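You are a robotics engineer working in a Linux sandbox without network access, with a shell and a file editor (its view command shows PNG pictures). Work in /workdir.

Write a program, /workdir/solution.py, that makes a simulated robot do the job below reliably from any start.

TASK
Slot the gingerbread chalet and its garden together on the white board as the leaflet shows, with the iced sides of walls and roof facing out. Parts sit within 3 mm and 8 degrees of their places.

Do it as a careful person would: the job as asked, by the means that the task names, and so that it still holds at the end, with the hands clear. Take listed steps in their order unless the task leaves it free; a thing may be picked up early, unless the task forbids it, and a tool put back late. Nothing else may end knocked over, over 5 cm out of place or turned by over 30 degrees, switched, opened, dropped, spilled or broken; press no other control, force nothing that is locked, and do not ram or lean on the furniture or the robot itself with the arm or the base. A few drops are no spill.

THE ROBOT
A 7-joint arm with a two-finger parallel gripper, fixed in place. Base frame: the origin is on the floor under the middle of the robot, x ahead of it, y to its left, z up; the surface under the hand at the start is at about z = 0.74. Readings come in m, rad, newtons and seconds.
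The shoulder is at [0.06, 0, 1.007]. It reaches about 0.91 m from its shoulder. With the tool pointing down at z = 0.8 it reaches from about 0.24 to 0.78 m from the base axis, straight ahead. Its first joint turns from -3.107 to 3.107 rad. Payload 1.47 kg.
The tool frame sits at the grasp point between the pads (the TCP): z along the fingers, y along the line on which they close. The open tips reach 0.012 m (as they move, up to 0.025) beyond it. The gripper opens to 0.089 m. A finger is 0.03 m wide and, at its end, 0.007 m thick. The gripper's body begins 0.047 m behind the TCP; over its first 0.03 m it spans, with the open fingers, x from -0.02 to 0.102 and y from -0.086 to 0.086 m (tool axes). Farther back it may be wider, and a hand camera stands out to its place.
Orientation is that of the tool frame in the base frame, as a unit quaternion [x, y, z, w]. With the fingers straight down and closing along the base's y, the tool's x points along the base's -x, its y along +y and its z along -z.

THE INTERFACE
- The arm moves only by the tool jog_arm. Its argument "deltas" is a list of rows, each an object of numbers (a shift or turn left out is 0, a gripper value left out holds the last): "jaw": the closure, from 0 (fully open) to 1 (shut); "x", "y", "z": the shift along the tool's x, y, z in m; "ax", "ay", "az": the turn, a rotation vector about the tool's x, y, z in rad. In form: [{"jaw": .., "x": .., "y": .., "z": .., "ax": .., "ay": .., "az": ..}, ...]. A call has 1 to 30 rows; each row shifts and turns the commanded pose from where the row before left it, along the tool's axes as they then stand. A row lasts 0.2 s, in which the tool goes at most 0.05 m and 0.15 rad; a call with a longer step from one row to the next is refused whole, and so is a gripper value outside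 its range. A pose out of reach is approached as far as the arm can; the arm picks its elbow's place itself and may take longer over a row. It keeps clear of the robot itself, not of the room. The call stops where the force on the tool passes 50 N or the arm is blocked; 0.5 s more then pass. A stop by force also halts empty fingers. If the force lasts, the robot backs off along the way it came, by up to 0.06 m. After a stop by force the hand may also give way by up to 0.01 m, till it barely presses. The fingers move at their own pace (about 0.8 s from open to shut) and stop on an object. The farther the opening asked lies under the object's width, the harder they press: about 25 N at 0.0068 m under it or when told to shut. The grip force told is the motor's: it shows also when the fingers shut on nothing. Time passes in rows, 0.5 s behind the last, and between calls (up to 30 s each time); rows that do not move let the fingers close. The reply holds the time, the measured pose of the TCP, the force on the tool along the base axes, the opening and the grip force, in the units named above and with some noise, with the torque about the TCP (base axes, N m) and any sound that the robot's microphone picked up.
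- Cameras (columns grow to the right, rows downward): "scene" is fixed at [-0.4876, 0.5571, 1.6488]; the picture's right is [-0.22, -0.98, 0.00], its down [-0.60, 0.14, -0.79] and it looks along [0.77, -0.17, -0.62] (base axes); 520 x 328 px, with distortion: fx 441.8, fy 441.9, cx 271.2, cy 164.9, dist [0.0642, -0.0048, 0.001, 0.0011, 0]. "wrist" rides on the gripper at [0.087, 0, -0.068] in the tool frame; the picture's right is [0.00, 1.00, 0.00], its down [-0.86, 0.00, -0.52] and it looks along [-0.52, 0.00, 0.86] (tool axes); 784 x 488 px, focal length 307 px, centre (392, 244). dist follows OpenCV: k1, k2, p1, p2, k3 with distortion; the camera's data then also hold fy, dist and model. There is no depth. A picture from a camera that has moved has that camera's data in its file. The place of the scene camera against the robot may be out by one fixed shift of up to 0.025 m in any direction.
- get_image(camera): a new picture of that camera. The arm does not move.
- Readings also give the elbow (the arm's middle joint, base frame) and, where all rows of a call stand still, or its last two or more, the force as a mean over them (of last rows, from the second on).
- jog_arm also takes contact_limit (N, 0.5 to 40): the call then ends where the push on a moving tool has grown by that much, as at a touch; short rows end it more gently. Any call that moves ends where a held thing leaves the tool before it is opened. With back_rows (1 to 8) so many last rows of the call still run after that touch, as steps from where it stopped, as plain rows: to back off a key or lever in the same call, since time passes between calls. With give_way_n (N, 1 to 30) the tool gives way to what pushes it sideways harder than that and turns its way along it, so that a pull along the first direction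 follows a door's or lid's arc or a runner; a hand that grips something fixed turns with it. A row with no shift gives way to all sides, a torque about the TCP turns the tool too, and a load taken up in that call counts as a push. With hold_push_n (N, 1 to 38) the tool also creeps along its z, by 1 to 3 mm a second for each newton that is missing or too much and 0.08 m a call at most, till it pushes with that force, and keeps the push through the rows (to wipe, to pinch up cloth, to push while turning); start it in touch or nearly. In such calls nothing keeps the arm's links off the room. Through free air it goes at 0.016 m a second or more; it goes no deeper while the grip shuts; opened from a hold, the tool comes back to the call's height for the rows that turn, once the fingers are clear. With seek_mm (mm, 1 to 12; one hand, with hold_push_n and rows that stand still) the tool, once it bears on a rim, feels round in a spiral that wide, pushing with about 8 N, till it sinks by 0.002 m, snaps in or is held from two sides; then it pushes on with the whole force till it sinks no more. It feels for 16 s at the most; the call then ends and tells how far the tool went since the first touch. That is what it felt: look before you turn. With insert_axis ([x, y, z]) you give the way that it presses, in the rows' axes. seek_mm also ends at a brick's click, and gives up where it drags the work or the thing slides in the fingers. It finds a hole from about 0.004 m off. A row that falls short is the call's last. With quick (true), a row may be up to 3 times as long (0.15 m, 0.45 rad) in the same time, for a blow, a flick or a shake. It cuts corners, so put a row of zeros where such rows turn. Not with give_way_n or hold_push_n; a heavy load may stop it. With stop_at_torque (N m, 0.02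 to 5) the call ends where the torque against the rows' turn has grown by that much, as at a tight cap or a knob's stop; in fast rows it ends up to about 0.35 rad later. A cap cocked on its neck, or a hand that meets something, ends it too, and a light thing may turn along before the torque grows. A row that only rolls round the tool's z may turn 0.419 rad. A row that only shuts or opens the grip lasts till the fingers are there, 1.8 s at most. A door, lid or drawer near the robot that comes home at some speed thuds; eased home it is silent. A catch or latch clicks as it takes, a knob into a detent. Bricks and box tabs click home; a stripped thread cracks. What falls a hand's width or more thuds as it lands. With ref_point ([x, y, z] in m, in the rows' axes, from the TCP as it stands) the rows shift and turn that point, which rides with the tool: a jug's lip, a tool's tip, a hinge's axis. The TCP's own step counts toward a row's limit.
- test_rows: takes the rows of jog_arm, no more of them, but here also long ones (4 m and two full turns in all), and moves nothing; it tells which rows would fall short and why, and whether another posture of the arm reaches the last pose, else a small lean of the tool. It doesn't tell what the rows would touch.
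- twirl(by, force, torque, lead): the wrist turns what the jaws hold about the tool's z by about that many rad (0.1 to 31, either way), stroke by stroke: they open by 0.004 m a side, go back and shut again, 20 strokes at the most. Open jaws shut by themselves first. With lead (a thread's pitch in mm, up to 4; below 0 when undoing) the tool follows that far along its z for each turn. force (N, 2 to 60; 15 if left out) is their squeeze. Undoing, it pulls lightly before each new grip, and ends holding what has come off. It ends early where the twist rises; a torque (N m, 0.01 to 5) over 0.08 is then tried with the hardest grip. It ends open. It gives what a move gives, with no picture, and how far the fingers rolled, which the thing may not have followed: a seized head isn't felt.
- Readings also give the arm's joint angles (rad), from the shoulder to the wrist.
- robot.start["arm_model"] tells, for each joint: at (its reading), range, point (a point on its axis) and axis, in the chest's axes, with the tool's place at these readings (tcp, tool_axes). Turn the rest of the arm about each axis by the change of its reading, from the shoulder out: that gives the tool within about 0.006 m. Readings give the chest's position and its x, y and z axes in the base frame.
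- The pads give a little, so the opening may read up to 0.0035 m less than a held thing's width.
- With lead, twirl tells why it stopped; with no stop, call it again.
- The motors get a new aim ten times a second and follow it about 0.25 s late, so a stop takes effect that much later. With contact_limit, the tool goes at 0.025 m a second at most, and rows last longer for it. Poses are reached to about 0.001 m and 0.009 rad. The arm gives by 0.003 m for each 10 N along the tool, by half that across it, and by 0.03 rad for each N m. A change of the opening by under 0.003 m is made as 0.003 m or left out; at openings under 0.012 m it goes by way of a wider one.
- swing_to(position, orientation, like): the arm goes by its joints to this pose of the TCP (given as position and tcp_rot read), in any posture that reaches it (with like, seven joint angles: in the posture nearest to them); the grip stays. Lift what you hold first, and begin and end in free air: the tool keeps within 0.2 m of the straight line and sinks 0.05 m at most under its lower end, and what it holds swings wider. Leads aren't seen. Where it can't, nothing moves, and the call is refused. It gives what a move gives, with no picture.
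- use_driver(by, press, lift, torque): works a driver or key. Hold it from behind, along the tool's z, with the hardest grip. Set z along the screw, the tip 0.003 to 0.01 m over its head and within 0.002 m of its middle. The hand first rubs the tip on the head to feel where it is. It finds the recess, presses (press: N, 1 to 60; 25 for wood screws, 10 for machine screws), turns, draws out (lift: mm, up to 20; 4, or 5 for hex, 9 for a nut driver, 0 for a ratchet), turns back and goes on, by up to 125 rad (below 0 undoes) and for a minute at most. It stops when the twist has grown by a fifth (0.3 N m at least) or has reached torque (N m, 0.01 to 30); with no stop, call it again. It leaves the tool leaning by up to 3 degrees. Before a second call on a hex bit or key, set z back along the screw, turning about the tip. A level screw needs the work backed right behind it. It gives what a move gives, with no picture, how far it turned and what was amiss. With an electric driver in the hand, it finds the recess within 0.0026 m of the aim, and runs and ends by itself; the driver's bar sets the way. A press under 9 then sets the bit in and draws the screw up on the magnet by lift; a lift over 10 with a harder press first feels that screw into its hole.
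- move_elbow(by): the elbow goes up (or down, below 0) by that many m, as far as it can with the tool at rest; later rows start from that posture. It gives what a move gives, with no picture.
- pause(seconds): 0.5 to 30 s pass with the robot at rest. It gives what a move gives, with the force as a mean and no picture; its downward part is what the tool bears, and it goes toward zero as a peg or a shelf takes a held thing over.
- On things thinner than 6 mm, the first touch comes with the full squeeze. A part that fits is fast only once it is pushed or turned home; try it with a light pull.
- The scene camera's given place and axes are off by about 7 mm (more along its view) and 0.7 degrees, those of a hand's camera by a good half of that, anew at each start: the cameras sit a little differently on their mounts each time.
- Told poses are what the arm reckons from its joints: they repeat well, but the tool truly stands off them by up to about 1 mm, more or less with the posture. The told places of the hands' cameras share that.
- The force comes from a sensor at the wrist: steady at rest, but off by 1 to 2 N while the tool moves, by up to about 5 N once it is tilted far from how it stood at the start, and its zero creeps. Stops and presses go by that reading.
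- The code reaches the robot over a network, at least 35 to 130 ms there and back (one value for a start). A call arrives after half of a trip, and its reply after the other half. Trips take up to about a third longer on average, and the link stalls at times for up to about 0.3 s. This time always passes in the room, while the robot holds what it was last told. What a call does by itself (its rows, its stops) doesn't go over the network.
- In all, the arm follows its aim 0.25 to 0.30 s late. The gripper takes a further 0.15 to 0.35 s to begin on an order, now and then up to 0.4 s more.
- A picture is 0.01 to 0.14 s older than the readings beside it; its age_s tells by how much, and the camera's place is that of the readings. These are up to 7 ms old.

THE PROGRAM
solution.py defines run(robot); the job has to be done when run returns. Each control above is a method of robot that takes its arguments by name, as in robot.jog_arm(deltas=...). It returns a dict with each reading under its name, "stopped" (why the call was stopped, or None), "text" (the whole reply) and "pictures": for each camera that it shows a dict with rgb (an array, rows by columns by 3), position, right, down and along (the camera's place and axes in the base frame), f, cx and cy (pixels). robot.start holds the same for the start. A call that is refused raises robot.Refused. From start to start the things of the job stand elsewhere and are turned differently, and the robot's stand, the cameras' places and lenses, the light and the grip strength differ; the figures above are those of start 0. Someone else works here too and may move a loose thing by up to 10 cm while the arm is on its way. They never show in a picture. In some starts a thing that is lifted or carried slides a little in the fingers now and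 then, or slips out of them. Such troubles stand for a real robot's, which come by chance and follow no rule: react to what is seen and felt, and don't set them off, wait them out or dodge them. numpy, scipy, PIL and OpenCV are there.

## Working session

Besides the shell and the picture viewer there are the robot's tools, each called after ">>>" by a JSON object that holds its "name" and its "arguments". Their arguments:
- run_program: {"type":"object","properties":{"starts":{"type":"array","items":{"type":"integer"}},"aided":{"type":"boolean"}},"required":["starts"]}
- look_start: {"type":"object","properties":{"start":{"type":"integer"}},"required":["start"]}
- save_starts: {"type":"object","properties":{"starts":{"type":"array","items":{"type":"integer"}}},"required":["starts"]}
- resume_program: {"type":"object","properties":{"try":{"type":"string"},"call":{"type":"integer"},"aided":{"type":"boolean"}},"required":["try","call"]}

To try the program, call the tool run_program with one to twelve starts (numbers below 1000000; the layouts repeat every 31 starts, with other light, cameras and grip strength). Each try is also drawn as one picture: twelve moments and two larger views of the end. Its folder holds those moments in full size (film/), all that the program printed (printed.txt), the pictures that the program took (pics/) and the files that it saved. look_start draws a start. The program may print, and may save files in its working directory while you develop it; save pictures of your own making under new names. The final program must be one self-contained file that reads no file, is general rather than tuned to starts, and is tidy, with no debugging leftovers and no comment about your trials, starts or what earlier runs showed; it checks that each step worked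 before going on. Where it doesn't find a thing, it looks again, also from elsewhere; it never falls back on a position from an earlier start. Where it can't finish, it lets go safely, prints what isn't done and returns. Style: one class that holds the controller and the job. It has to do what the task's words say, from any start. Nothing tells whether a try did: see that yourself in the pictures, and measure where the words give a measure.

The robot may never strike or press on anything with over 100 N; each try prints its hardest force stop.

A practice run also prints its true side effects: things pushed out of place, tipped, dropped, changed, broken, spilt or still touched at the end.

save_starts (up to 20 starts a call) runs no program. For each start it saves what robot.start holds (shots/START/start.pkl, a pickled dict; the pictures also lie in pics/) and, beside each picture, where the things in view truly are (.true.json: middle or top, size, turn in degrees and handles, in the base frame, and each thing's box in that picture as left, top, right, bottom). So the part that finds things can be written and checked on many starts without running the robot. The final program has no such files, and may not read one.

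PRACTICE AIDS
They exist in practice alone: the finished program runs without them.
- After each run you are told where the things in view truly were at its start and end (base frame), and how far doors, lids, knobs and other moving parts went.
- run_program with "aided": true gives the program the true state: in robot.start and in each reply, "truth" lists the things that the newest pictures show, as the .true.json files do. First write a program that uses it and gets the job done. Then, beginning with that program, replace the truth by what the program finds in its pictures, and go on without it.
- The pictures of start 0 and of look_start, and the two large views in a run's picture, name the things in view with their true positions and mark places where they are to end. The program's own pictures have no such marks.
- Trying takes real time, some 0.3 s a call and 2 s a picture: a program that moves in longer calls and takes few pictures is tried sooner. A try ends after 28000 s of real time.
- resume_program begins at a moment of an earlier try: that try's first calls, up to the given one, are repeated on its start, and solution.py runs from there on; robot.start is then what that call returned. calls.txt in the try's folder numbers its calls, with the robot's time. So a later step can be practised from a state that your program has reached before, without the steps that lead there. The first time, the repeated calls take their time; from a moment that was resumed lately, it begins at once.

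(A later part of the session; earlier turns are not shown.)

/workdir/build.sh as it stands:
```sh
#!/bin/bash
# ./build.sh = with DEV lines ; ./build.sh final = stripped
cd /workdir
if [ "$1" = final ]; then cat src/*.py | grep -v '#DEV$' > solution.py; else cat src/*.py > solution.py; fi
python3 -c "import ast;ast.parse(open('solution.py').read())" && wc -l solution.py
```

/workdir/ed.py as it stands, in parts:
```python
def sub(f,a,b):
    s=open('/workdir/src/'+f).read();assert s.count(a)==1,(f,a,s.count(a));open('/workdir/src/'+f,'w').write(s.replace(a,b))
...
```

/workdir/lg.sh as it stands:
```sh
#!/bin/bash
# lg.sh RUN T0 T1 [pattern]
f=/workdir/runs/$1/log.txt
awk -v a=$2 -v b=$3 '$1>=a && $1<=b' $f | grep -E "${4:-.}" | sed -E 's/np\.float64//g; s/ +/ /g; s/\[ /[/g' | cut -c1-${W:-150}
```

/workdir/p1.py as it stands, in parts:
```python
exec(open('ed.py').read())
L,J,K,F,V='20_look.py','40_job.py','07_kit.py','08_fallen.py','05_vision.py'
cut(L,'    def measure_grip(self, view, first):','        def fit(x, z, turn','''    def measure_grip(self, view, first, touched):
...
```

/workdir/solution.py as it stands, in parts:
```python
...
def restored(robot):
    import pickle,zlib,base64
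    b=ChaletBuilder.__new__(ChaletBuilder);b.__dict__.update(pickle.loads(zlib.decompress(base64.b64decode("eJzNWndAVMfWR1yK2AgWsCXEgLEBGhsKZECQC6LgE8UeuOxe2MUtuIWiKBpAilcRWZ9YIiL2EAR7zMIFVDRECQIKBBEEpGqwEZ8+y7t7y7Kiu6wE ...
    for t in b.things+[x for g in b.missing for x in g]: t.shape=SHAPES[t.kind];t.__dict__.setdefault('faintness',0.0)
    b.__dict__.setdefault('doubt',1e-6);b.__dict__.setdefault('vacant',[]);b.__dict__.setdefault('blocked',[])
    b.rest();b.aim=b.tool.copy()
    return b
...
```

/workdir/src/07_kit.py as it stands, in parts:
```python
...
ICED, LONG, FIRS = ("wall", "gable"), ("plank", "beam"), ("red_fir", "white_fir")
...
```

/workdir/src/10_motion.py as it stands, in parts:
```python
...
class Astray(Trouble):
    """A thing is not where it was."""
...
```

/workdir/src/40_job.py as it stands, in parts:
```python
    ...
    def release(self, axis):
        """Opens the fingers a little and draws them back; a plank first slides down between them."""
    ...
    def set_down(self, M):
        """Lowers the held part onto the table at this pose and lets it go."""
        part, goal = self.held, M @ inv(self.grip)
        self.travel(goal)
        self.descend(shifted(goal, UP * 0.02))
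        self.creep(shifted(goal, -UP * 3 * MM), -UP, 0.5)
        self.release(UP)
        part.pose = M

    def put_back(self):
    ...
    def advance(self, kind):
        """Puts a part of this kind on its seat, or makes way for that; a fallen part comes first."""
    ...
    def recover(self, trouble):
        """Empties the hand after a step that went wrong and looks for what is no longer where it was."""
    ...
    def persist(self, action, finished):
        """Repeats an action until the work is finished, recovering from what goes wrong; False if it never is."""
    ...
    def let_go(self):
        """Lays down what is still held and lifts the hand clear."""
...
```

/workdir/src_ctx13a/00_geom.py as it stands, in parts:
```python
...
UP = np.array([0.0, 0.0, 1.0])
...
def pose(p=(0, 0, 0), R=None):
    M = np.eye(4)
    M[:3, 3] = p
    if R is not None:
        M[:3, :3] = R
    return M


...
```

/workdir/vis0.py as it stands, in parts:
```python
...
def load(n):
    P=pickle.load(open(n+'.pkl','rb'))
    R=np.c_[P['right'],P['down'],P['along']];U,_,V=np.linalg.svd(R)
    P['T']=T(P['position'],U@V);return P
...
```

```bash
cd /workdir && python3 - <<'E'
import pickle,glob
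f=sorted(glob.glob('runs/049_start335/view*.pkl'))[0];d=pickle.load(open(f,'rb'))
print(f,[(t['name'],t['centre'],t['tilt']) for t in d['truth'] if 'beam' in t['name'] or 'chim' in t['name']])
for f in sorted(glob.glob('runs/049_start335/view*.pkl'))[1:4]:
    d=pickle.load(open(f,'rb'));print([(t['name'],t['centre'],t['tilt']) for t in d['truth'] if 'beam' in t['name'] or 'chim' in t['name']])
E
W=130 ./lg.sh 049_start335 3375 3900 'TROUBLE|PLAN|PRESSED|confirm beam|STOPOVER|DRAG' | head -20; sed -n 140,293p src/07_kit.py
```

```text
runs/049_start335/view057.pkl [('sugar ridge beam', [0.608, 0.432, 0.749], 90), ('gingerbread chimney', [0.286, 0.352, 0.765], 87)]
[('sugar ridge beam', [0.608, 0.432, 0.749], 90), ('gingerbread chimney', [0.286, 0.352, 0.765], 87)]
[('sugar ridge beam', [0.608, 0.432, 0.749], 90), ('gingerbread chimney', [0.286, 0.352, 0.765], 87)]
[('sugar ridge beam', [0.608, 0.432, 0.749], 90), ('gingerbread chimney', [0.286, 0.352, 0.765], 87)]
3475.7 confirm beam 1.28 [0.47 0.19 0.75] [0. 1. -0.02] err [0.4 0.8 0.4] tilt 90 yaw 129.0 None
3475.7 STOPOVER ((4.295755820121591), 0.0, (0.013000000000000001), array([0.00998724, -0.01284864, 0.99986757]), array([0.4580656 
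3575.7 confirm beam 1.23 [0.46 0.2 0.75] [0. 0. 1.] err [0.7 0.2 1. ] tilt 0 yaw -52.0 None
3575.7 PLAN beam 1.7 0.0 [0. 0. 0.03 -3.14 0. -0. ] board


def upward(part):
    """The way in which a part is lifted: square to the face of a plank or beam, else straight up."""
    return part.pose[:3, 2] if part.kind in LONG else UP


def branch_grips(fir):
    """The ways to take a lying fir by the tips of its middle branches; best are those that can stand it up."""
    for spin, side, slant in itertools.product(spins(fir.kind), (-1, 1), np.radians([30, 38, 46, 54, 62, 75, 90])):
        R = rot(-slant, 0, 0) @ downward(-side * PI / 2)
        corner = np.array([0, -2.3, np.interp(slant, np.radians([30, 62, 75, 90]), [21, 25.5, 29, 46])]) * MM
        M = fir.pose @ pose(R=spin) @ pose(corner - R @ [-side * 15.2 * MM, 0, tip_length(BRANCHES)], R)
        if M[2, 2] < -0.45:
            yield 1 + 6 * (slant - 0.8) ** 2 if slant < 1.2 else 8, M, BRANCHES


def face_grips(fir):
    """The ways to take a fir that stands, on its foot or on its side; best are those that can stand it upright."""
    width = HANDLING[fir.kind].width
    for spin, pitch, bite in itertools.product(spins(fir.kind), np.radians(np.arange(-150, 151, 10)), (2, -5)):
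        R = fir.pose[:3, :3] @ spin @ downward(0) @ rot(0, pitch, 0)
        if abs(R[2, 1]) < 0.25 and R[2, 2] < -0.5:
            M = pose(apply(fir.pose, UP * 28 * MM) + (bite * MM - tip_length(width)) * R[:, 2], R)
            yield 3 * (1 + R[2, 2]) + (bite < 0) + (pitch ** 2 if abs(pitch) < 1.1 else 8), M, width


def outline_grips(fir):
    """The ways to lift a lying fir by the tips of a pair of branches or by its foot and its top, askew if need be."""
    points, foot = cloud([fir]), -9 * (fir.kind == "red_fir")
    pairs = [[(-x, 0, z), (x, 0, z)] for x, z in FIR_SIDE[1:6:2]] + [[(x, 0, foot), (x, 0, 64)] for x in (-6, 6)]
    holds = [(0, s * MM) for s in (0, 5, -5, 10, -10)]
    holds += [(s * np.radians(pitch), s * 15.2 * MM) for pitch in (15, 30, 45, 55) for s in (1, -1)]
    for ends, side, share, (pitch, slide) in itertools.product(apply(fir.pose, np.array(pairs) * MM), (-1, 1),
                                                               (1, 0.5, 0), holds):
        line = side * unit(ends[1] - ends[0])
        askew = abs(line[2]) * (1 - share)
        if abs(line[2]) < 0.6 and (share == 1 or askew > 0.05):
            y = unit(line * [1, 1, share])
            down = unit(y[2] * y - UP)
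            R = np.c_[np.cross(y, down), y, down] @ rot(0, pitch, 0)
            tips = ends.mean(0) + (np.ptp(ends @ down) / 2 + 2.3 * MM) * down + slide * R[:, 0]
            along, across, beyond_tips = ((points - tips) @ R).T
            across = across[(abs(along) < 17 * MM) & (beyond_tips < MM)]
            width = np.ptp(across)
            if width < np.ptp(ends @ y) + 6 * MM * askew + MM:
                M = pose(tips + (across.min() + width / 2) * y - tip_length(width) * R[:, 2], R)
                yield 8 + abs(width - 0.045) / 0.01 + 2 * pitch ** 2 + abs(slide) / 0.015 + 5 * askew, M, width


def grips(part):
    """The ways to take a part so that it can be fitted, each as cost, tool pose and width.

    From overhead the camera would not see the toadstool's peg."""
    way = HANDLING[part.kind]
    point, tip = apply(part.pose, way.point), tip_length(way.width)
    for spin, pitch in itertools.product(spins(part.kind), np.radians(np.arange(-70, 71, 10))):
        R = part.pose[:3, :3] @ spin @ downward(0) @ rot(0, pitch, 0)
        x, y, z = upward(part) @ R
        if abs(y) > 0.2 or R[2, 2] > -0.45 or (abs(pitch) > 0.4 and part.kind not in SMALL):
            continue
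        for (rank, depth), slide in itertools.product(enumerate(way.depths), way.slides):
            bite = (depth - slide * x - 15.5 * MM * abs(x)) / -z
            if bite > 4 * MM or (bite > 0 and part.kind not in SMALL):
                cost = 3 * pitch ** 2 + 2 * abs(pitch) + 3 * (1 + z) + 10 * y ** 2
                cost += 0.3 * rank + abs(slide) / 0.025 + 8 * (part.kind == "toadstool" and pitch > 0.1)
                yield cost, pose(point + (bite - tip) * R[:, 2] - slide * R[:, 0], R), way.width


def long_grips(part):
    """The ways to lift a plank or beam, square to one of its faces or else with a hand that is more upright."""
    size, depth = np.ptp(part.shape.points, axis=0), HANDLING[part.kind].depths[0]
    pitches = np.radians([0, 25, -25, 40, -40, 55, -55])
    for roll, spin, pitch in itertools.product((0, 1, -1), spins(part.kind), pitches):
        width, height = size[1:][::-1 if roll else 1]
        face = part.pose @ pose(part.shape.middle, rot(roll * PI / 2, 0, 0) @ spin) @ pose(UP * (height / 2 - depth))
        R = downward(0) @ rot(0, pitch, 0)
        steepness = -face[2, :3] @ R[:, 2]
        if steepness > (max(face[2, 2] + 0.05, 0.7) if pitch or roll and face[2, 2] < 0.7 else 0.45):
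            corner = R @ [-15.5 * MM * np.sign(pitch), 0, tip_length(width)]
            for slide, rise in itertools.product(np.arange(-48, 49, 12) * MM, (0, 2)):
                cost = (slide / 0.025) ** 2 + 2 * rise + 3 * abs(pitch) + 4 * abs(roll) + 6 * (1 - steepness)
                yield cost, face @ pose([slide, 0, rise * MM] - corner, R), width


def rough_grips(part):
    """The ways to lift a loose part at all, each as cost, tool pose and width."""
    points = cloud([part])
    if part.kind in FIRS:
        yield from itertools.chain(face_grips(part), branch_grips(part), outline_grips(part))
    elif part.kind in LONG:
        yield from long_grips(part)
    if part.kind not in SMALL:
        return
    lying = abs(part.pose[2, 2]) < 0.7
    pitches = np.radians([0, 15, -15, 25, 40, 55])
    for heading, pitch, (rise, slide) in itertools.product(np.arange(36) * PI / 18, pitches,
                                                           ((0, 0), (4, 0), (2, -7), (2, 7))):
        R = downward(heading) @ rot(0, pitch, 0)
        across = (points - middle(part)) @ R[:, 1]
        width = np.ptp(across)
        tips = middle(part) + (across.min() + width / 2) * R[:, 1] + 0.011 * R[:, 2] + slide * MM * R[:, 0]
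        tips[2] = max(tips[2], points[:, 2].min() + (1.8 + 15.5 * abs(R[2, 0])) * MM) + rise * MM
        askew = (R[:, 1] @ part.pose[:3, 2 if lying else 0]) ** 2
        cost = 2 * pitch ** 2 + rise / 4 + abs(slide) / 7 + 1.5 * askew * lying + 12 * askew * (1 - askew)
        yield cost, pose(tips - tip_length(width) * R[:, 2], R), width


def laying(take):
    """The pose over a free spot in which a part is let go, and the one in which it then stays.

    A fir is stood up if the grip allows, or else falls flat; so does a plank or beam that is tipped off its edge."""
    kind, R = take.part.kind, take.part.pose[:3, :3]
    if kind in LONG and abs(take.grip[2, 1]) > 0.5:
        return shifted(resting(kind, rot(-0.8 * take.grip[2, 1], 0, 0)).pose, UP * 4 * MM), resting(kind).pose
    if kind in LONG or (kind in FIRS and take.width < BRANCHES + MM and take.grip[2, 2] < -0.45):
        R = np.eye(3)
    elif kind in FIRS:
        axis, slope = np.copysign(1, R[2, 1]) * unit(np.cross(R[:, 1], UP)), np.arccos(min(abs(R[2, 1]), 1.0))
        return [resting(kind, rot(axis * turn) @ R).pose for turn in (max(0.0, slope - 1.1), slope)]
    elif R[2, 2] < -0.5:
        R = rot(R @ take.grip[1, :3]) @ R
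    return resting(kind, R).pose, resting(kind, R).pose


def steep(take):
    """Whether a small part would be seen so much from the side that its distance is hard to tell."""
    return take.part.kind in SMALL and take.grip[2, 2] > -0.9


def turning_grips(plank):
    """The ways to take a plank, leaning far over and with a corner of the pads, so that it can be turned over."""
    for spin in spins("plank"):
        R = spin @ downward(PI) @ rot(0, TURNING, 0)
        yield 0.0, plank.pose @ pose(spin @ [-0.025, 0, 0.0046] - R @ PAD_CORNER, R), HANDLING["plank"].width


def turning_path(spot):
    """Tool poses that stand such a plank on its far end, past upright, and let it pivot in the pads until it lies."""
    slopes, pitches = np.linspace(PI - 2 * TURNING, 0.2, 6), np.linspace(-TURNING, -0.43, 6)
    return [spot @ pose(np.array([0.09 * np.cos(slope) - 0.065, 0, 0.09 * np.sin(slope) + 0.004]) - R @ PAD_CORNER, R)
            for slope, pitch in zip(slopes, pitches) for R in [downward(PI) @ rot(0, pitch, 0)]]


def squared(grip, kind):
    """A part's pose in the hand once the pads have lined it up."""
    normal = max((grip[:3, :3] @ spin[:, 1] for spin in spins(kind)), key=lambda n: n[1])
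    if normal[1] < 0.97:
        return grip
    R = rot(np.cross(normal, [0, 1, 0])) @ grip[:3, :3]
    point = HANDLING[kind].point
    return pose(apply(grip, point) * [1, 0, 1] - R @ point, R)
```

```bash
cd /workdir; python3 - <<'E'
exec(open('ed.py').read())
sub('40_job.py','''        self.release(UP)
        part.pose = M
''','''        self.release(-goal[:3, 2] if part.kind in LONG else UP)
        part.pose = M
''')
E
cat > e23.py <<'E'

def run(robot):
    b=restored(robot)
    b.things=[t for t in b.things if t.kind!='chimney']
    p=[t for t in b.things if t.kind=='beam'][0];p.base=p.seat=None;p.pose=pose([.6,.42,.74])
    b.recover(Astray(p))
    print(b.persist(lambda:b.advance('beam'),lambda:p.base is b.board));b.let_go()
E
./resume.sh 048_start335 1403.1 e23.py
```

```text
runs/048_start335 runs/048_start335/state01403.1.pkl call ['993', '1403.1', 's', 'jog_arm']
```

>>> {"name": "resume_program", "arguments": {"try": "048_start335", "call": 993, "aided": true}}

```text
start 335: the program ran to its end; ended at 1618 s after 123 calls; force stops 0; side effects: none; picture: runs/050_start335/film.png
truly, at the start (base frame, m): gingerbread board middle [0.287, 0.383, 0.748], turned 140.0 degrees; gingerbread side wall middle [0.047, 0.501, 0.783], turned -43.0 degrees; gingerbread gable middle [0.108, 0.567, 0.798], turned -43.0 degrees; gingerbread side wall middle [0.078, 0.534, 0.783], turned -43.0 degrees; gingerbread gable middle [0.139, 0.6, 0.798], turned -43.0 degrees; gingerbread roof plank middle [0.428, 0.129, 0.744], turned 32.0 degrees; gingerbread roof plank middle [0.461, 0.193, 0.744], turned 39.0 degrees; gingerbread roof plank middle [0.49, 0.266, 0.744], turned 49.0 degrees; gingerbread roof plank middle [0.533, 0.314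, 0.744], turned 37.0 degrees; sugar ridge beam middle [0.617, 0.389, 0.746], turned -66.0 degrees; red-dotted fir half middle [0.329, 0.673, 0.789], turned -49.0 degrees; white-dotted fir half middle [0.376, 0.62, 0.784], turned -49.0 degrees; red-dotted fir half middle [0.422, 0.568, 0.789], turned -49.0 degrees; white-dotted fir half middle [0.468, 0.515, 0.784], turned -49.0 degrees; gingerbread chimney middle [0.36, 0.72, 0.75], turned 43.0 degrees; marzipan toadstool middle [0.463, 0.388, 0.759], turned 91.0 degrees
truly, at the end (base frame, m): gingerbread board middle [0.287, 0.383, 0.748], turned 140.0 degrees; gingerbread side wall middle [0.236, 0.394, 0.777], turned -130.0 degrees; gingerbread gable middle [0.298, 0.396, 0.802], turned 140.0 degrees; gingerbread side wall middle [0.306, 0.334, 0.777], turned 50.0 degrees; gingerbread gable middle [0.244, 0.332, 0.802], turned -40.0 degrees; gingerbread roof plank middle [0.251, 0.381, 0.834], turned -40.0 degrees; gingerbread roof plank middle [0.292, 0.347, 0.834], turned -40.0 degrees; gingerbread roof plank middle [0.313, 0.328, 0.819], turned 140.0 degrees; gingerbread roof plank middle [0.229, 0.4, 0.819], turned -40.0 degrees; sugar ridge beam middle [0.272, 0.364, 0.845], turned -40.0 degrees; red-dotted fir half middle [0.253, 0.493, 0.783], turned 141.0 degrees; white-dotted fir half middle [0.376, 0.621, 0.784], turned -49.0 degrees; red-dotted fir half middle [0.401, 0.368, 0.783], turned 140.0 degrees; white-dotted fir half middle [0.468, 0.516, 0.784], turned -49.0 degrees; gingerbread chimney middle [0.286, 0.352, 0.765], turned -129.0 degrees; marzipan toadstool middle [0.463, 0.388, 0.759], turned 91.0 degrees
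truly, parts that move: red mailer left lid wing turns from 90 (shut) to 0 (open) degrees: 0 at the start, 0 to 0 on the way, 0 at the end; red mailer left inner wall turns from 90 (shut) to 0 (open) degrees: 0 at the start, 0 to 0 on the way, 0 at the end; red mailer left wall top turns from 90 (shut) to 0 (open) degrees: 0 at the start, 0 to 0 on the way, 0 at the end
the beam is not where it was
True
```

```bash
cd /workdir && W=130 ./lg.sh 050_start335 0 3900 'TROUBLE|PLAN|PRESSED|confirm beam|STOPOVER|DRAG|EARLY'; ./build.sh final; awk 'length>120' solution.py; grep -c DEV solution.py; python3 -m pyflakes solution.py 2>&1 | head; python3 - <<'E'
import ast,re
s=open('/workdir/solution.py').read();t=ast.parse(s)
names=[n.name for n in ast.walk(t) if isinstance(n,(ast.FunctionDef,ast.ClassDef))]+[x.id for n in t.body if isinstance(n,ast.Assign) for x in ast.walk(n.targets[0]) if isinstance(x,ast.Name)]
print('unused',[n for n in set(names) if len(re.findall(r'\b'+n+r'\b',s))<2])
print([w for w in ('truth','pickle','open(','self.log','versus') if w in s])
E
rm -rf src_ctx14a; cp -r src src_ctx14a; cp solution.py final_051.py; md5sum solution.py
```

```text
1404.7 TROUBLE the beam is not where it was
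1425.9 confirm beam 1.34 [0.61 0.43 0.75] [0. 1. 0.05] err [1. 0.4 1.4] tilt 90 yaw 31.0 None
1425.9 STOPOVER ((4.1495846715768305), 0.0, (0.013000000000000001), array([-0.03978656, -0.02906204, 0.99878548]), array([0.458065
1525.3 confirm beam 1.25 [0.46 0.2 0.75] [0. 0. 1.] err [0.8 0.6 0.9] tilt 0 yaw -51.0 None
1525.3 PLAN beam 1.69 0.0 [-0. -0. 0.03 3.14 -0. 0. ] board
2238 solution.py
0
python3.13: No module named pyflakes
unused []
[]
3e147d7a4da32f6ec34e072c0803e5ce  solution.py
```

>>> {"name": "run_program", "arguments": {"starts": [360,361,362,363,364,365,366,367,368,369,370,371]}}

```text
start 360: the program ran to its end; ended at 1874 s after 1584 calls; force stops 0; side effects: none; picture: runs/051_start360/film.png
truly, at the start (base frame, m): gingerbread board middle [0.23, 0.402, 0.748], turned -42.0 degrees; gingerbread side wall middle [0.012, 0.505, 0.783], turned -43.0 degrees; gingerbread gable middle [0.073, 0.57, 0.798], turned -43.0 degrees; gingerbread side wall middle [0.042, 0.538, 0.783], turned -43.0 degrees; gingerbread gable middle [0.104, 0.603, 0.798], turned -43.0 degrees; gingerbread roof plank middle [0.388, 0.097, 0.744], turned 44.0 degrees; gingerbread roof plank middle [0.401, 0.207, 0.744], turned 46.0 degrees; gingerbread roof plank middle [0.418, 0.271, 0.744], turned 46.0 degrees; gingerbread roof plank middle [0.536, 0.323, 0.744], turned 104.0 degrees; sugar ridge beam middle [0.619, 0.406, 0.746], turned 47.0 degrees; red-dotted fir half middle [0.184, 0.677, 0.789], turned -46.0 degrees; white-dotted fir half middle [0.233, 0.627, 0.784], turned -46.0 degrees; red-dotted fir half middle [0.281, 0.577, 0.789], turned -46.0 degrees; white-dotted fir half middle [0.33, 0.527, 0.784], turned -46.0 degrees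; gingerbread chimney middle [0.425, 0.573, 0.759], turned -53.0 degrees; marzipan toadstool middle [0.341, 0.192, 0.759], turned 50.0 degrees
truly, at the end (base frame, m): gingerbread board middle [0.229, 0.403, 0.748], turned -42.0 degrees; gingerbread side wall middle [0.212, 0.452, 0.777], turned -132.0 degrees; gingerbread gable middle [0.218, 0.391, 0.802], turned -42.0 degrees; gingerbread side wall middle [0.28, 0.391, 0.777], turned 48.0 degrees; gingerbread gable middle [0.274, 0.453, 0.802], turned 138.0 degrees; gingerbread roof plank middle [0.266, 0.404, 0.834], turned -42.0 degrees; gingerbread roof plank middle [0.204, 0.459, 0.819], turned 138.0 degrees; gingerbread roof plank middle [0.287, 0.385, 0.819], turned 138.0 degrees; gingerbread roof plank middle [0.226, 0.44, 0.834], turned 138.0 degrees; sugar ridge beam middle [0.247, 0.422, 0.845], turned -42.0 degrees; red-dotted fir half middle [0.26, 0.292, 0.783], turned -42.0 degrees; white-dotted fir half middle [0.116, 0.421, 0.788], turned -132.0 degrees; red-dotted fir half middle [0.116, 0.422, 0.783], turned -42.0 degrees; white-dotted fir half middle [0.261, 0.292, 0.788], turned -132.0 degrees; gingerbread chimney middle [0.247, 0.422, 0.862], turned -42.0 degrees; marzipan toadstool middle [0.208, 0.325, 0.766], turned -173.0 degrees
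the plank is not where it was
the plank does not go in
done

start 361: the program ran to its end; ended at 1417 s after 1173 calls; force stops 0; side effects: none; picture: runs/051_start361/film.png
truly, at the start (base frame, m): gingerbread board middle [0.334, 0.342, 0.748], turned -43.0 degrees; gingerbread side wall middle [0.088, 0.465, 0.783], turned -56.0 degrees; gingerbread gable middle [0.162, 0.515, 0.798], turned -56.0 degrees; gingerbread side wall middle [0.125, 0.49, 0.783], turned -56.0 degrees; gingerbread gable middle [0.199, 0.541, 0.798], turned -56.0 degrees; gingerbread roof plank middle [0.306, 0.17, 0.744], turned -131.0 degrees; gingerbread roof plank middle [0.443, 0.079, 0.744], turned 24.0 degrees; gingerbread roof plank middle [0.495, 0.185, 0.744], turned 46.0 degrees; gingerbread roof plank middle [0.598, 0.325, 0.744], turned -154.0 degrees; sugar ridge beam middle [0.625, 0.165, 0.746], turned 36.0 degrees; red-dotted fir half middle [0.267, 0.638, 0.789], turned -44.0 degrees; white-dotted fir half middle [0.317, 0.589, 0.784], turned -44.0 degrees; red-dotted fir half middle [0.367, 0.54, 0.789], turned -44.0 degrees; white-dotted fir half middle [0.417, 0.491, 0.784], turned -44.0 degrees; gingerbread chimney middle [0.262, 0.19, 0.767], turned -164.0 degrees; marzipan toadstool middle [0.659, 0.238, 0.759], turned -110.0 degrees
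truly, at the end (base frame, m): gingerbread board middle [0.334, 0.342, 0.748], turned -43.0 degrees; gingerbread side wall middle [0.318, 0.392, 0.777], turned -133.0 degrees; gingerbread gable middle [0.322, 0.33, 0.802], turned -43.0 degrees; gingerbread side wall middle [0.385, 0.329, 0.777], turned 47.0 degrees; gingerbread gable middle [0.38, 0.391, 0.802], turned 137.0 degrees; gingerbread roof plank middle [0.371, 0.342, 0.834], turned -43.0 degrees; gingerbread roof plank middle [0.392, 0.323, 0.819], turned -43.0 degrees; gingerbread roof plank middle [0.311, 0.399, 0.819], turned 137.0 degrees; gingerbread roof plank middle [0.331, 0.379, 0.834], turned -43.0 degrees; sugar ridge beam middle [0.351, 0.361, 0.845], turned -43.0 degrees; red-dotted fir half middle [0.362, 0.23, 0.783], turned -43.0 degrees; white-dotted fir half middle [0.221, 0.363, 0.788], turned -135.0 degrees; red-dotted fir half middle [0.221, 0.363, 0.783], turned -44.0 degrees; white-dotted fir half middle [0.362, 0.23, 0.788], turned 47.0 degrees; gingerbread chimney middle [0.351, 0.36, 0.862], turned 47.0 degrees; marzipan toadstool middle [0.311, 0.264, 0.766], turned -36.0 degrees
done

start 362: the program ran to its end; ended at 1510 s after 1222 calls; force stops 0; side effects: none; picture: runs/051_start362/film.png
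truly, at the start (base frame, m): gingerbread board middle [0.386, -0.082, 0.748], turned -99.0 degrees; gingerbread side wall middle [0.329, 0.186, 0.783], turned -89.0 degrees; gingerbread gable middle [0.419, 0.187, 0.798], turned -89.0 degrees; gingerbread side wall middle [0.374, 0.187, 0.783], turned -89.0 degrees; gingerbread gable middle [0.464, 0.188, 0.798], turned -89.0 degrees; gingerbread roof plank middle [0.296, -0.309, 0.744], turned -1.0 degrees; gingerbread roof plank middle [0.353, -0.338, 0.744], turned -173.0 degrees; gingerbread roof plank middle [0.434, -0.335, 0.744], turned -3.0 degrees; gingerbread roof plank middle [0.534, -0.311, 0.744], turned 7.0 degrees; sugar ridge beam middle [0.714, -0.362, 0.746], turned 166.0 degrees; red-dotted fir half middle [0.555, 0.172, 0.789], turned -83.0 degrees; white-dotted fir half middle [0.564, 0.103, 0.784], turned -83.0 degrees; red-dotted fir half middle [0.573, 0.033, 0.789], turned -83.0 degrees; white-dotted fir half middle [0.581, -0.036, 0.784], turned -83.0 degrees; gingerbread chimney middle [0.626, -0.258, 0.759], turned 148.0 degrees; marzipan toadstool middle [0.654, 0.056, 0.759], turned 10.0 degrees
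truly, at the end (base frame, m): gingerbread board middle [0.386, -0.081, 0.748], turned -99.0 degrees; gingerbread side wall middle [0.404, -0.131, 0.777], turned -9.0 degrees; gingerbread gable middle [0.453, -0.092, 0.802], turned 81.0 degrees; gingerbread side wall middle [0.418, -0.04, 0.777], turned 171.0 degrees; gingerbread gable middle [0.37, -0.079, 0.802], turned -99.0 degrees; gingerbread roof plank middle [0.407, -0.112, 0.834], turned 81.0 degrees; gingerbread roof plank middle [0.416, -0.059, 0.834], turned -99.0 degrees; gingerbread roof plank middle [0.42, -0.03, 0.819], turned 81.0 degrees; gingerbread roof plank middle [0.403, -0.14, 0.819], turned 81.0 degrees; sugar ridge beam middle [0.411, -0.085, 0.845], turned 81.0 degrees; red-dotted fir half middle [0.34, 0.024, 0.783], turned 81.0 degrees; white-dotted fir half middle [0.34, 0.024, 0.788], turned 171.0 degrees; red-dotted fir half middle [0.309, -0.168, 0.783], turned 81.0 degrees; white-dotted fir half middle [0.309, -0.168, 0.788], turned 171.0 degrees; gingerbread chimney middle [0.411, -0.085, 0.862], turned -9.0 degrees; marzipan toadstool middle [0.309, -0.105, 0.766], turned -57.0 degrees
done

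start 363: the program ran to its end; ended at 1341 s after 1086 calls; force stops 0; side effects: none; picture: runs/051_start363/film.png
truly, at the start (base frame, m): gingerbread board middle [0.423, 0.063, 0.748], turned -89.0 degrees; gingerbread side wall middle [0.384, 0.328, 0.783], turned -97.0 degrees; gingerbread gable middle [0.473, 0.317, 0.798], turned -97.0 degrees; gingerbread side wall middle [0.429, 0.322, 0.783], turned -97.0 degrees; gingerbread gable middle [0.518, 0.312, 0.798], turned -97.0 degrees; gingerbread roof plank middle [0.307, -0.205, 0.744], turned -7.0 degrees; gingerbread roof plank middle [0.367, -0.165, 0.744], turned 3.0 degrees; gingerbread roof plank middle [0.545, -0.159, 0.744], turned 3.0 degrees; gingerbread roof plank middle [0.465, -0.184, 0.744], turned 1.0 degrees; sugar ridge beam middle [0.632, -0.243, 0.746], turned 33.0 degrees; red-dotted fir half middle [0.638, 0.33, 0.789], turned -91.0 degrees; white-dotted fir half middle [0.636, 0.26, 0.784], turned -91.0 degrees; red-dotted fir half middle [0.635, 0.19, 0.789], turned -91.0 degrees; white-dotted fir half middle [0.633, 0.12, 0.784], turned -91.0 degrees; gingerbread chimney middle [0.411, -0.162, 0.75], turned 102.0 degrees; marzipan toadstool middle [0.652, -0.143, 0.759], turned 16.0 degrees
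truly, at the end (base frame, m): gingerbread board middle [0.423, 0.063, 0.748], turned -89.0 degrees; gingerbread side wall middle [0.447, 0.109, 0.777], turned -179.0 degrees; gingerbread gable middle [0.406, 0.063, 0.802], turned -89.0 degrees; gingerbread side wall middle [0.449, 0.017, 0.777], turned 1.0 degrees; gingerbread gable middle [0.49, 0.065, 0.802], turned 91.0 degrees; gingerbread roof plank middle [0.45, 0.008, 0.819], turned -89.0 degrees; gingerbread roof plank middle [0.448, 0.037, 0.834], turned -89.0 degrees; gingerbread roof plank middle [0.446, 0.119, 0.819], turned 91.0 degrees; gingerbread roof plank middle [0.447, 0.09, 0.834], turned -89.0 degrees; sugar ridge beam middle [0.449, 0.063, 0.845], turned 91.0 degrees; red-dotted fir half middle [0.363, -0.035, 0.783], turned -89.0 degrees; white-dotted fir half middle [0.359, 0.159, 0.788], turned -179.0 degrees; red-dotted fir half middle [0.359, 0.159, 0.783], turned -89.0 degrees; white-dotted fir half middle [0.363, -0.035, 0.788], turned -179.0 degrees; gingerbread chimney middle [0.449, 0.063, 0.862], turned -178.0 degrees; marzipan toadstool middle [0.352, 0.026, 0.766], turned 77.0 degrees
done

start 364: the program ran to its end; ended at 1462 s after 1082 calls; force stops 0; side effects: none; picture: runs/051_start364/film.png
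truly, at the start (base frame, m): gingerbread board middle [0.461, 0.373, 0.748], turned -46.0 degrees; gingerbread side wall middle [0.216, 0.475, 0.783], turned -49.0 degrees; gingerbread gable middle [0.284, 0.534, 0.798], turned -49.0 degrees; gingerbread side wall middle [0.25, 0.504, 0.783], turned -49.0 degrees; gingerbread gable middle [0.318, 0.564, 0.798], turned -49.0 degrees; gingerbread roof plank middle [0.598, -0.003, 0.744], turned -143.0 degrees; gingerbread roof plank middle [0.542, 0.15, 0.744], turned 40.0 degrees; gingerbread roof plank middle [0.622, 0.171, 0.744], turned 31.0 degrees; gingerbread roof plank middle [0.683, 0.255, 0.744], turned 40.0 degrees; sugar ridge beam middle [0.77, 0.306, 0.746], turned 79.0 degrees; red-dotted fir half middle [0.419, 0.638, 0.789], turned -45.0 degrees; white-dotted fir half middle [0.468, 0.588, 0.784], turned -45.0 degrees; red-dotted fir half middle [0.518, 0.539, 0.789], turned -45.0 degrees; white-dotted fir half middle [0.567, 0.489, 0.784], turned -45.0 degrees; gingerbread chimney middle [0.443, 0.689, 0.759], turned 62.0 degrees; marzipan toadstool middle [0.382, 0.607, 0.759], turned 85.0 degrees
truly, at the end (base frame, m): gingerbread board middle [0.461, 0.373, 0.748], turned -46.0 degrees; gingerbread side wall middle [0.51, 0.357, 0.777], turned 44.0 degrees; gingerbread gable middle [0.448, 0.361, 0.802], turned -46.0 degrees; gingerbread side wall middle [0.447, 0.424, 0.777], turned -136.0 degrees; gingerbread gable middle [0.509, 0.42, 0.802], turned 134.0 degrees; gingerbread roof plank middle [0.497, 0.372, 0.834], turned 134.0 degrees; gingerbread roof plank middle [0.46, 0.41, 0.834], turned 134.0 degrees; gingerbread roof plank middle [0.439, 0.43, 0.819], turned 134.0 degrees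; gingerbread roof plank middle [0.517, 0.351, 0.819], turned -46.0 degrees; sugar ridge beam middle [0.478, 0.39, 0.845], turned 134.0 degrees; red-dotted fir half middle [0.448, 0.297, 0.774], turned 132.0 degrees; white-dotted fir half middle [0.431, 0.318, 0.767], turned -140.0 degrees; red-dotted fir half middle [0.349, 0.4, 0.783], turned -46.0 degrees; white-dotted fir half middle [0.348, 0.4, 0.788], turned -136.0 degrees; gingerbread chimney middle [0.478, 0.391, 0.862], turned -46.0 degrees; marzipan toadstool middle [0.382, 0.607, 0.759], turned 85.0 degrees
the plank slipped out of the fingers
the white_fir is not where it was
something is in the way
something is in the way
something is in the way
something is in the way
something is in the way
something is in the way
not done: white-dotted fir halves, toadstool

start 365: the program ran to its end; ended at 1337 s after 1035 calls; force stops 0; side effects: none; picture: runs/051_start365/film.png
truly, at the start (base frame, m): gingerbread board middle [0.377, 0.357, 0.748], turned -46.0 degrees; gingerbread side wall middle [0.179, 0.505, 0.783], turned -49.0 degrees; gingerbread gable middle [0.247, 0.564, 0.798], turned -49.0 degrees; gingerbread side wall middle [0.213, 0.534, 0.783], turned -49.0 degrees; gingerbread gable middle [0.281, 0.594, 0.798], turned -49.0 degrees; gingerbread roof plank middle [0.483, 0.106, 0.744], turned -131.0 degrees; gingerbread roof plank middle [0.546, 0.185, 0.744], turned -119.0 degrees; gingerbread roof plank middle [0.702, 0.332, 0.744], turned -125.0 degrees; gingerbread roof plank middle [0.607, 0.228, 0.744], turned 40.0 degrees; sugar ridge beam middle [0.635, 0.287, 0.746], turned -138.0 degrees; red-dotted fir half middle [0.34, 0.686, 0.789], turned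 -46.0 degrees; white-dotted fir half middle [0.388, 0.635, 0.784], turned -46.0 degrees; red-dotted fir half middle [0.437, 0.585, 0.789], turned -46.0 degrees; white-dotted fir half middle [0.485, 0.534, 0.784], turned -46.0 degrees; gingerbread chimney middle [0.615, 0.385, 0.759], turned -155.0 degrees; marzipan toadstool middle [0.69, 0.382, 0.759], turned 100.0 degrees
truly, at the end (base frame, m): gingerbread board middle [0.377, 0.357, 0.748], turned -46.0 degrees; gingerbread side wall middle [0.427, 0.342, 0.777], turned 44.0 degrees; gingerbread gable middle [0.365, 0.346, 0.802], turned -46.0 degrees; gingerbread side wall middle [0.363, 0.408, 0.777], turned -136.0 degrees; gingerbread gable middle [0.425, 0.405, 0.802], turned 134.0 degrees; gingerbread roof plank middle [0.376, 0.395, 0.834], turned -46.0 degrees; gingerbread roof plank middle [0.433, 0.335, 0.819], turned -46.0 degrees; gingerbread roof plank middle [0.413, 0.356, 0.834], turned 134.0 degrees; gingerbread roof plank middle [0.356, 0.415, 0.819], turned -46.0 degrees; sugar ridge beam middle [0.395, 0.376, 0.845], turned 134.0 degrees; red-dotted fir half middle [0.4, 0.244, 0.783], turned -46.0 degrees; white-dotted fir half middle [0.4, 0.245, 0.788], turned -136.0 degrees; red-dotted fir half middle [0.265, 0.384, 0.783], turned -46.0 degrees; white-dotted fir half middle [0.265, 0.384, 0.788], turned -136.0 degrees; gingerbread chimney middle [0.396, 0.376, 0.862], turned -136.0 degrees; marzipan toadstool middle [0.35, 0.281, 0.766], turned 144.0 degrees
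the plank is not where it was
done

start 366: the program ran to its end; ended at 4041 s after 2535 calls; force stops 0; side effects: ginger plank broken; ginger chimney broken; picture: runs/051_start366/film.png
truly, at the start (base frame, m): gingerbread board middle [0.287, 0.383, 0.748], turned 140.0 degrees; gingerbread side wall middle [0.047, 0.501, 0.783], turned -43.0 degrees; gingerbread gable middle [0.108, 0.567, 0.798], turned -43.0 degrees; gingerbread side wall middle [0.078, 0.534, 0.783], turned -43.0 degrees; gingerbread gable middle [0.139, 0.6, 0.798], turned -43.0 degrees; gingerbread roof plank middle [0.428, 0.129, 0.744], turned 32.0 degrees; gingerbread roof plank middle [0.461, 0.193, 0.744], turned 39.0 degrees; gingerbread roof plank middle [0.49, 0.266, 0.744], turned 49.0 degrees; gingerbread roof plank middle [0.533, 0.314, 0.744], turned 37.0 degrees; sugar ridge beam middle [0.617, 0.389, 0.746], turned -66.0 degrees; red-dotted fir half middle [0.329, 0.673, 0.789], turned -49.0 degrees; white-dotted fir half middle [0.376, 0.62, 0.784], turned -49.0 degrees; red-dotted fir half middle [0.422, 0.568, 0.789], turned -49.0 degrees; white-dotted fir half middle [0.468, 0.515, 0.784], turned -49.0 degrees; gingerbread chimney middle [0.36, 0.72, 0.75], turned 43.0 degrees; marzipan toadstool middle [0.463, 0.388, 0.759], turned 91.0 degrees
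truly, at the end (base frame, m): gingerbread board middle [0.287, 0.383, 0.748], turned 140.0 degrees; gingerbread side wall middle [0.236, 0.394, 0.777], turned -129.0 degrees; gingerbread gable middle [0.298, 0.397, 0.802], turned 140.0 degrees; gingerbread gable middle [0.245, 0.331, 0.802], turned -40.0 degrees; gingerbread roof plank middle [0.292, 0.347, 0.834], turned -39.0 degrees; gingerbread roof plank middle [0.251, 0.381, 0.834], turned -39.0 degrees; gingerbread roof plank middle [0.228, 0.399, 0.826], turned -39.0 degrees; gingerbread roof plank middle [0.314, 0.329, 0.819], turned 141.0 degrees; sugar ridge beam middle [0.271, 0.364, 0.845], turned -39.0 degrees; red-dotted fir half middle [0.253, 0.493, 0.783], turned 140.0 degrees; white-dotted fir half middle [0.252, 0.492, 0.788], turned -130.0 degrees; red-dotted fir half middle [0.402, 0.368, 0.783], turned 140.0 degrees; white-dotted fir half middle [0.402, 0.368, 0.788], turned -129.0 degrees; gingerbread chimney middle [0.272, 0.364, 0.862], turned 51.0 degrees; marzipan toadstool middle [0.306, 0.462, 0.766], turned 164.0 degrees; wall holder middle [0.093, 0.55, 0.751], turned -43.0 degrees
the plank is not where it was
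the plank slipped out of the fingers
something is in the way
the chimney is not where it was
no chimney is in sight
the chimney does not go in
done

start 367: the program ran to its end; ended at 1331 s after 1034 calls; force stops 0; side effects: none; picture: runs/051_start367/film.png
truly, at the start (base frame, m): gingerbread board middle [0.396, 0.257, 0.748], turned -129.0 degrees; gingerbread side wall middle [0.201, 0.346, 0.783], turned -39.0 degrees; gingerbread gable middle [0.257, 0.416, 0.798], turned -39.0 degrees; gingerbread side wall middle [0.229, 0.381, 0.783], turned -39.0 degrees; gingerbread gable middle [0.285, 0.452, 0.798], turned -39.0 degrees; gingerbread roof plank middle [0.456, 0.039, 0.744], turned 46.0 degrees; gingerbread roof plank middle [0.55, 0.058, 0.744], turned 41.0 degrees; gingerbread roof plank middle [0.62, 0.082, 0.744], turned 44.0 degrees; gingerbread roof plank middle [0.74, 0.218, 0.744], turned 172.0 degrees; sugar ridge beam middle [0.663, 0.116, 0.746], turned -144.0 degrees; red-dotted fir half middle [0.379, 0.548, 0.789], turned -40.0 degrees; white-dotted fir half middle [0.433, 0.503, 0.784], turned -40.0 degrees; red-dotted fir half middle [0.486, 0.458, 0.789], turned -40.0 degrees; white-dotted fir half middle [0.54, 0.413, 0.784], turned -40.0 degrees; gingerbread chimney middle [0.602, 0.102, 0.767], turned 162.0 degrees; marzipan toadstool middle [0.614, 0.181, 0.759], turned -101.0 degrees
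truly, at the end (base frame, m): gingerbread board middle [0.396, 0.257, 0.748], turned -129.0 degrees; gingerbread side wall middle [0.444, 0.277, 0.777], turned 141.0 degrees; gingerbread gable middle [0.448, 0.215, 0.802], turned 51.0 degrees; gingerbread side wall middle [0.386, 0.206, 0.777], turned -39.0 degrees; gingerbread gable middle [0.383, 0.268, 0.802], turned -129.0 degrees; gingerbread roof plank middle [0.432, 0.263, 0.834], turned -129.0 degrees; gingerbread roof plank middle [0.451, 0.285, 0.819], turned -129.0 degrees; gingerbread roof plank middle [0.398, 0.221, 0.834], turned -129.0 degrees; gingerbread roof plank middle [0.381, 0.198, 0.819], turned -129.0 degrees; sugar ridge beam middle [0.416, 0.242, 0.845], turned 51.0 degrees; red-dotted fir half middle [0.409, 0.371, 0.783], turned 51.0 degrees; white-dotted fir half middle [0.409, 0.372, 0.788], turned -42.0 degrees; red-dotted fir half middle [0.287, 0.222, 0.783], turned -129.0 degrees; white-dotted fir half middle [0.287, 0.221, 0.788], turned -39.0 degrees; gingerbread chimney middle [0.416, 0.242, 0.862], turned 51.0 degrees; marzipan toadstool middle [0.317, 0.274, 0.766], turned -19.0 degrees
done

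start 368: the program ran to its end; ended at 1366 s after 1117 calls; force stops 0; side effects: none; picture: runs/051_start368/film.png
truly, at the start (base frame, m): gingerbread board middle [0.401, -0.059, 0.748], turned -92.0 degrees; gingerbread side wall middle [0.373, 0.167, 0.783], turned -81.0 degrees; gingerbread gable middle [0.462, 0.181, 0.798], turned -81.0 degrees; gingerbread side wall middle [0.418, 0.174, 0.783], turned -81.0 degrees; gingerbread gable middle [0.507, 0.188, 0.798], turned -81.0 degrees; gingerbread roof plank middle [0.299, -0.291, 0.744], turned 0.0 degrees; gingerbread roof plank middle [0.364, -0.325, 0.744], turned -8.0 degrees; gingerbread roof plank middle [0.424, -0.297, 0.744], turned 4.0 degrees; gingerbread roof plank middle [0.547, -0.28, 0.744], turned 73.0 degrees; sugar ridge beam middle [0.526, -0.417, 0.746], turned -137.0 degrees; red-dotted fir half middle [0.615, 0.155, 0.789], turned -83.0 degrees; white-dotted fir half middle [0.624, 0.085, 0.784], turned -83.0 degrees; red-dotted fir half middle [0.632, 0.016, 0.789], turned -83.0 degrees; white-dotted fir half middle [0.64, -0.054, 0.784], turned -83.0 degrees; gingerbread chimney middle [0.362, -0.293, 0.767], turned 55.0 degrees; marzipan toadstool middle [0.653, -0.231, 0.759], turned -128.0 degrees
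truly, at the end (base frame, m): gingerbread board middle [0.401, -0.059, 0.748], turned -92.0 degrees; gingerbread gable middle [0.385, -0.058, 0.802], turned -92.0 degrees; gingerbread side wall middle [0.428, -0.014, 0.777], turned 178.0 degrees; gingerbread gable middle [0.469, -0.061, 0.802], turned 88.0 degrees; gingerbread roof plank middle [0.427, -0.033, 0.834], turned 88.0 degrees; gingerbread roof plank middle [0.426, -0.086, 0.834], turned -92.0 degrees; gingerbread roof plank middle [0.428, -0.004, 0.819], turned 88.0 degrees; gingerbread roof plank middle [0.425, -0.115, 0.819], turned 88.0 degrees; sugar ridge beam middle [0.427, -0.059, 0.845], turned -92.0 degrees; red-dotted fir half middle [0.343, 0.04, 0.783], turned 89.0 degrees; white-dotted fir half middle [0.342, 0.04, 0.788], turned -1.0 degrees; red-dotted fir half middle [0.337, -0.154, 0.783], turned 88.0 degrees; white-dotted fir half middle [0.337, -0.154, 0.788], turned 178.0 degrees; gingerbread chimney middle [0.427, -0.059, 0.862], turned -1.0 degrees; marzipan toadstool middle [0.329, -0.093, 0.766], turned -38.0 degrees; wall holder middle [0.44, 0.177, 0.751], turned -81.0 degrees
done

start 369: the program ran to its end; ended at 1467 s after 1086 calls; force stops 0; side effects: none; picture: runs/051_start369/film.png
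truly, at the start (base frame, m): gingerbread board middle [0.427, 0.068, 0.748], turned -94.0 degrees; gingerbread side wall middle [0.327, 0.3, 0.783], turned -82.0 degrees; gingerbread gable middle [0.416, 0.313, 0.798], turned -82.0 degrees; gingerbread side wall middle [0.371, 0.306, 0.783], turned -82.0 degrees; gingerbread gable middle [0.46, 0.319, 0.798], turned -82.0 degrees; gingerbread roof plank middle [0.272, -0.084, 0.744], turned 10.0 degrees; gingerbread roof plank middle [0.303, -0.269, 0.744], turned -162.0 degrees; gingerbread roof plank middle [0.391, -0.182, 0.744], turned -9.0 degrees; gingerbread roof plank middle [0.554, -0.14, 0.744], turned 91.0 degrees; sugar ridge beam middle [0.705, -0.167, 0.746], turned -82.0 degrees; red-dotted fir half middle [0.601, 0.336, 0.789], turned -88.0 degrees; white-dotted fir half middle [0.604, 0.266, 0.784], turned -88.0 degrees; red-dotted fir half middle [0.607, 0.196, 0.789], turned -88.0 degrees; white-dotted fir half middle [0.609, 0.127, 0.784], turned -88.0 degrees; gingerbread chimney middle [0.395, -0.232, 0.767], turned -105.0 degrees; marzipan toadstool middle [0.507, -0.187, 0.759], turned 60.0 degrees
truly, at the end (base frame, m): gingerbread board middle [0.426, 0.068, 0.748], turned -94.0 degrees; gingerbread side wall middle [0.455, 0.113, 0.777], turned 176.0 degrees; gingerbread gable middle [0.41, 0.07, 0.802], turned -94.0 degrees; gingerbread side wall middle [0.449, 0.021, 0.777], turned -4.0 degrees; gingerbread gable middle [0.494, 0.065, 0.802], turned 86.0 degrees; gingerbread roof plank middle [0.455, 0.123, 0.819], turned 86.0 degrees; gingerbread roof plank middle [0.453, 0.094, 0.834], turned -94.0 degrees; gingerbread roof plank middle [0.451, 0.04, 0.834], turned -94.0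 degrees; gingerbread roof plank middle [0.448, 0.012, 0.819], turned 86.0 degrees; sugar ridge beam middle [0.453, 0.068, 0.845], turned -94.0 degrees; red-dotted fir half middle [0.358, -0.024, 0.783], turned -94.0 degrees; white-dotted fir half middle [0.37, 0.17, 0.788], turned 176.0 degrees; red-dotted fir half middle [0.371, 0.17, 0.783], turned -94.0 degrees; white-dotted fir half middle [0.357, -0.024, 0.788], turned 176.0 degrees; gingerbread chimney middle [0.453, 0.067, 0.862], turned 176.0 degrees; marzipan toadstool middle [0.353, 0.037, 0.766], turned -155.0 degrees
the beam slipped out of the fingers
the beam is not where it was
done

start 370: the program ran to its end; ended at 1434 s after 1187 calls; force stops 0; side effects: none; picture: runs/051_start370/film.png
truly, at the start (base frame, m): gingerbread board middle [0.447, 0.077, 0.748], turned -89.0 degrees; gingerbread side wall middle [0.349, 0.305, 0.783], turned -86.0 degrees; gingerbread gable middle [0.439, 0.312, 0.798], turned -86.0 degrees; gingerbread side wall middle [0.394, 0.308, 0.783], turned -86.0 degrees; gingerbread gable middle [0.484, 0.315, 0.798], turned -86.0 degrees; gingerbread roof plank middle [0.313, -0.179, 0.744], turned 178.0 degrees; gingerbread roof plank middle [0.293, -0.003, 0.744], turned 176.0 degrees; gingerbread roof plank middle [0.637, -0.195, 0.744], turned -10.0 degrees; gingerbread roof plank middle [0.425, -0.132, 0.744], turned 131.0 degrees; sugar ridge beam middle [0.537, -0.157, 0.746], turned 4.0 degrees; red-dotted fir half middle [0.597, 0.305, 0.789], turned -90.0 degrees; white-dotted fir half middle [0.597, 0.235, 0.784], turned -90.0 degrees; red-dotted fir half middle [0.597, 0.165, 0.789], turned -90.0 degrees; white-dotted fir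 half middle [0.597, 0.095, 0.784], turned -90.0 degrees; gingerbread chimney middle [0.658, -0.071, 0.759], turned -103.0 degrees; marzipan toadstool middle [0.657, 0.16, 0.759], turned -117.0 degrees
truly, at the end (base frame, m): gingerbread board middle [0.447, 0.077, 0.748], turned -89.0 degrees; gingerbread side wall middle [0.472, 0.123, 0.777], turned -179.0 degrees; gingerbread gable middle [0.431, 0.077, 0.802], turned -89.0 degrees; gingerbread side wall middle [0.474, 0.032, 0.777], turned 1.0 degrees; gingerbread gable middle [0.515, 0.078, 0.802], turned 91.0 degrees; gingerbread roof plank middle [0.474, 0.051, 0.834], turned 91.0 degrees; gingerbread roof plank middle [0.474, 0.022, 0.819], turned -89.0 degrees; gingerbread roof plank middle [0.473, 0.104, 0.834], turned -89.0 degrees; gingerbread roof plank middle [0.471, 0.133, 0.819], turned 91.0 degrees; sugar ridge beam middle [0.473, 0.077, 0.845], turned -89.0 degrees; red-dotted fir half middle [0.387, -0.021, 0.783], turned -89.0 degrees; white-dotted fir half middle [0.383, 0.174, 0.788], turned -179.0 degrees; red-dotted fir half middle [0.384, 0.173, 0.783], turned -89.0 degrees; white-dotted fir half middle [0.387, -0.021, 0.788], turned 1.0 degrees; gingerbread chimney middle [0.473, 0.078, 0.862], turned 91.0 degrees; marzipan toadstool middle [0.376, 0.041, 0.766], turned -58.0 degrees
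done

start 371: the program ran to its end; ended at 1319 s after 1086 calls; force stops 0; side effects: none; picture: runs/051_start371/film.png
truly, at the start (base frame, m): gingerbread board middle [0.477, 0.297, 0.748], turned -45.0 degrees; gingerbread side wall middle [0.276, 0.479, 0.783], turned -45.0 degrees; gingerbread gable middle [0.34, 0.543, 0.798], turned -45.0 degrees; gingerbread side wall middle [0.308, 0.511, 0.783], turned -45.0 degrees; gingerbread gable middle [0.371, 0.574, 0.798], turned -45.0 degrees; gingerbread roof plank middle [0.564, 0.059, 0.744], turned -113.0 degrees; gingerbread roof plank middle [0.619, 0.114, 0.744], turned 45.0 degrees; gingerbread roof plank middle [0.667, 0.17, 0.744], turned 45.0 degrees; gingerbread roof plank middle [0.796, 0.253, 0.744], turned 54.0 degrees; sugar ridge beam middle [0.787, 0.158, 0.746], turned -125.0 degrees; red-dotted fir half middle [0.448, 0.617, 0.789], turned -48.0 degrees; white-dotted fir half middle [0.494, 0.564, 0.784], turned -48.0 degrees; red-dotted fir half middle [0.541, 0.512, 0.789], turned -48.0 degrees; white-dotted fir half middle [0.587, 0.459, 0.784], turned -48.0 degrees; gingerbread chimney middle [0.577, 0.416, 0.759], turned -134.0 degrees; marzipan toadstool middle [0.672, 0.255, 0.759], turned 138.0 degrees
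truly, at the end (base frame, m): gingerbread board middle [0.477, 0.297, 0.748], turned -45.0 degrees; gingerbread side wall middle [0.528, 0.282, 0.777], turned 45.0 degrees; gingerbread gable middle [0.466, 0.285, 0.802], turned -45.0 degrees; gingerbread side wall middle [0.463, 0.347, 0.777], turned -135.0 degrees; gingerbread gable middle [0.525, 0.344, 0.802], turned 135.0 degrees; gingerbread roof plank middle [0.477, 0.334, 0.834], turned -45.0 degrees; gingerbread roof plank middle [0.456, 0.354, 0.819], turned 135.0 degrees; gingerbread roof plank middle [0.534, 0.275, 0.819], turned 135.0 degrees; gingerbread roof plank middle [0.515, 0.295, 0.834], turned 135.0 degrees; sugar ridge beam middle [0.496, 0.314, 0.845], turned -45.0 degrees; red-dotted fir half middle [0.502, 0.185, 0.783], turned -45.0 degrees; white-dotted fir half middle [0.502, 0.184, 0.788], turned 45.0 degrees; red-dotted fir half middle [0.365, 0.322, 0.783], turned -46.0 degrees; white-dotted fir half middle [0.364, 0.322, 0.788], turned -135.0 degrees; gingerbread chimney middle [0.497, 0.314, 0.862], turned 135.0 degrees; marzipan toadstool middle [0.452, 0.221, 0.766], turned -89.0 degrees
done
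```

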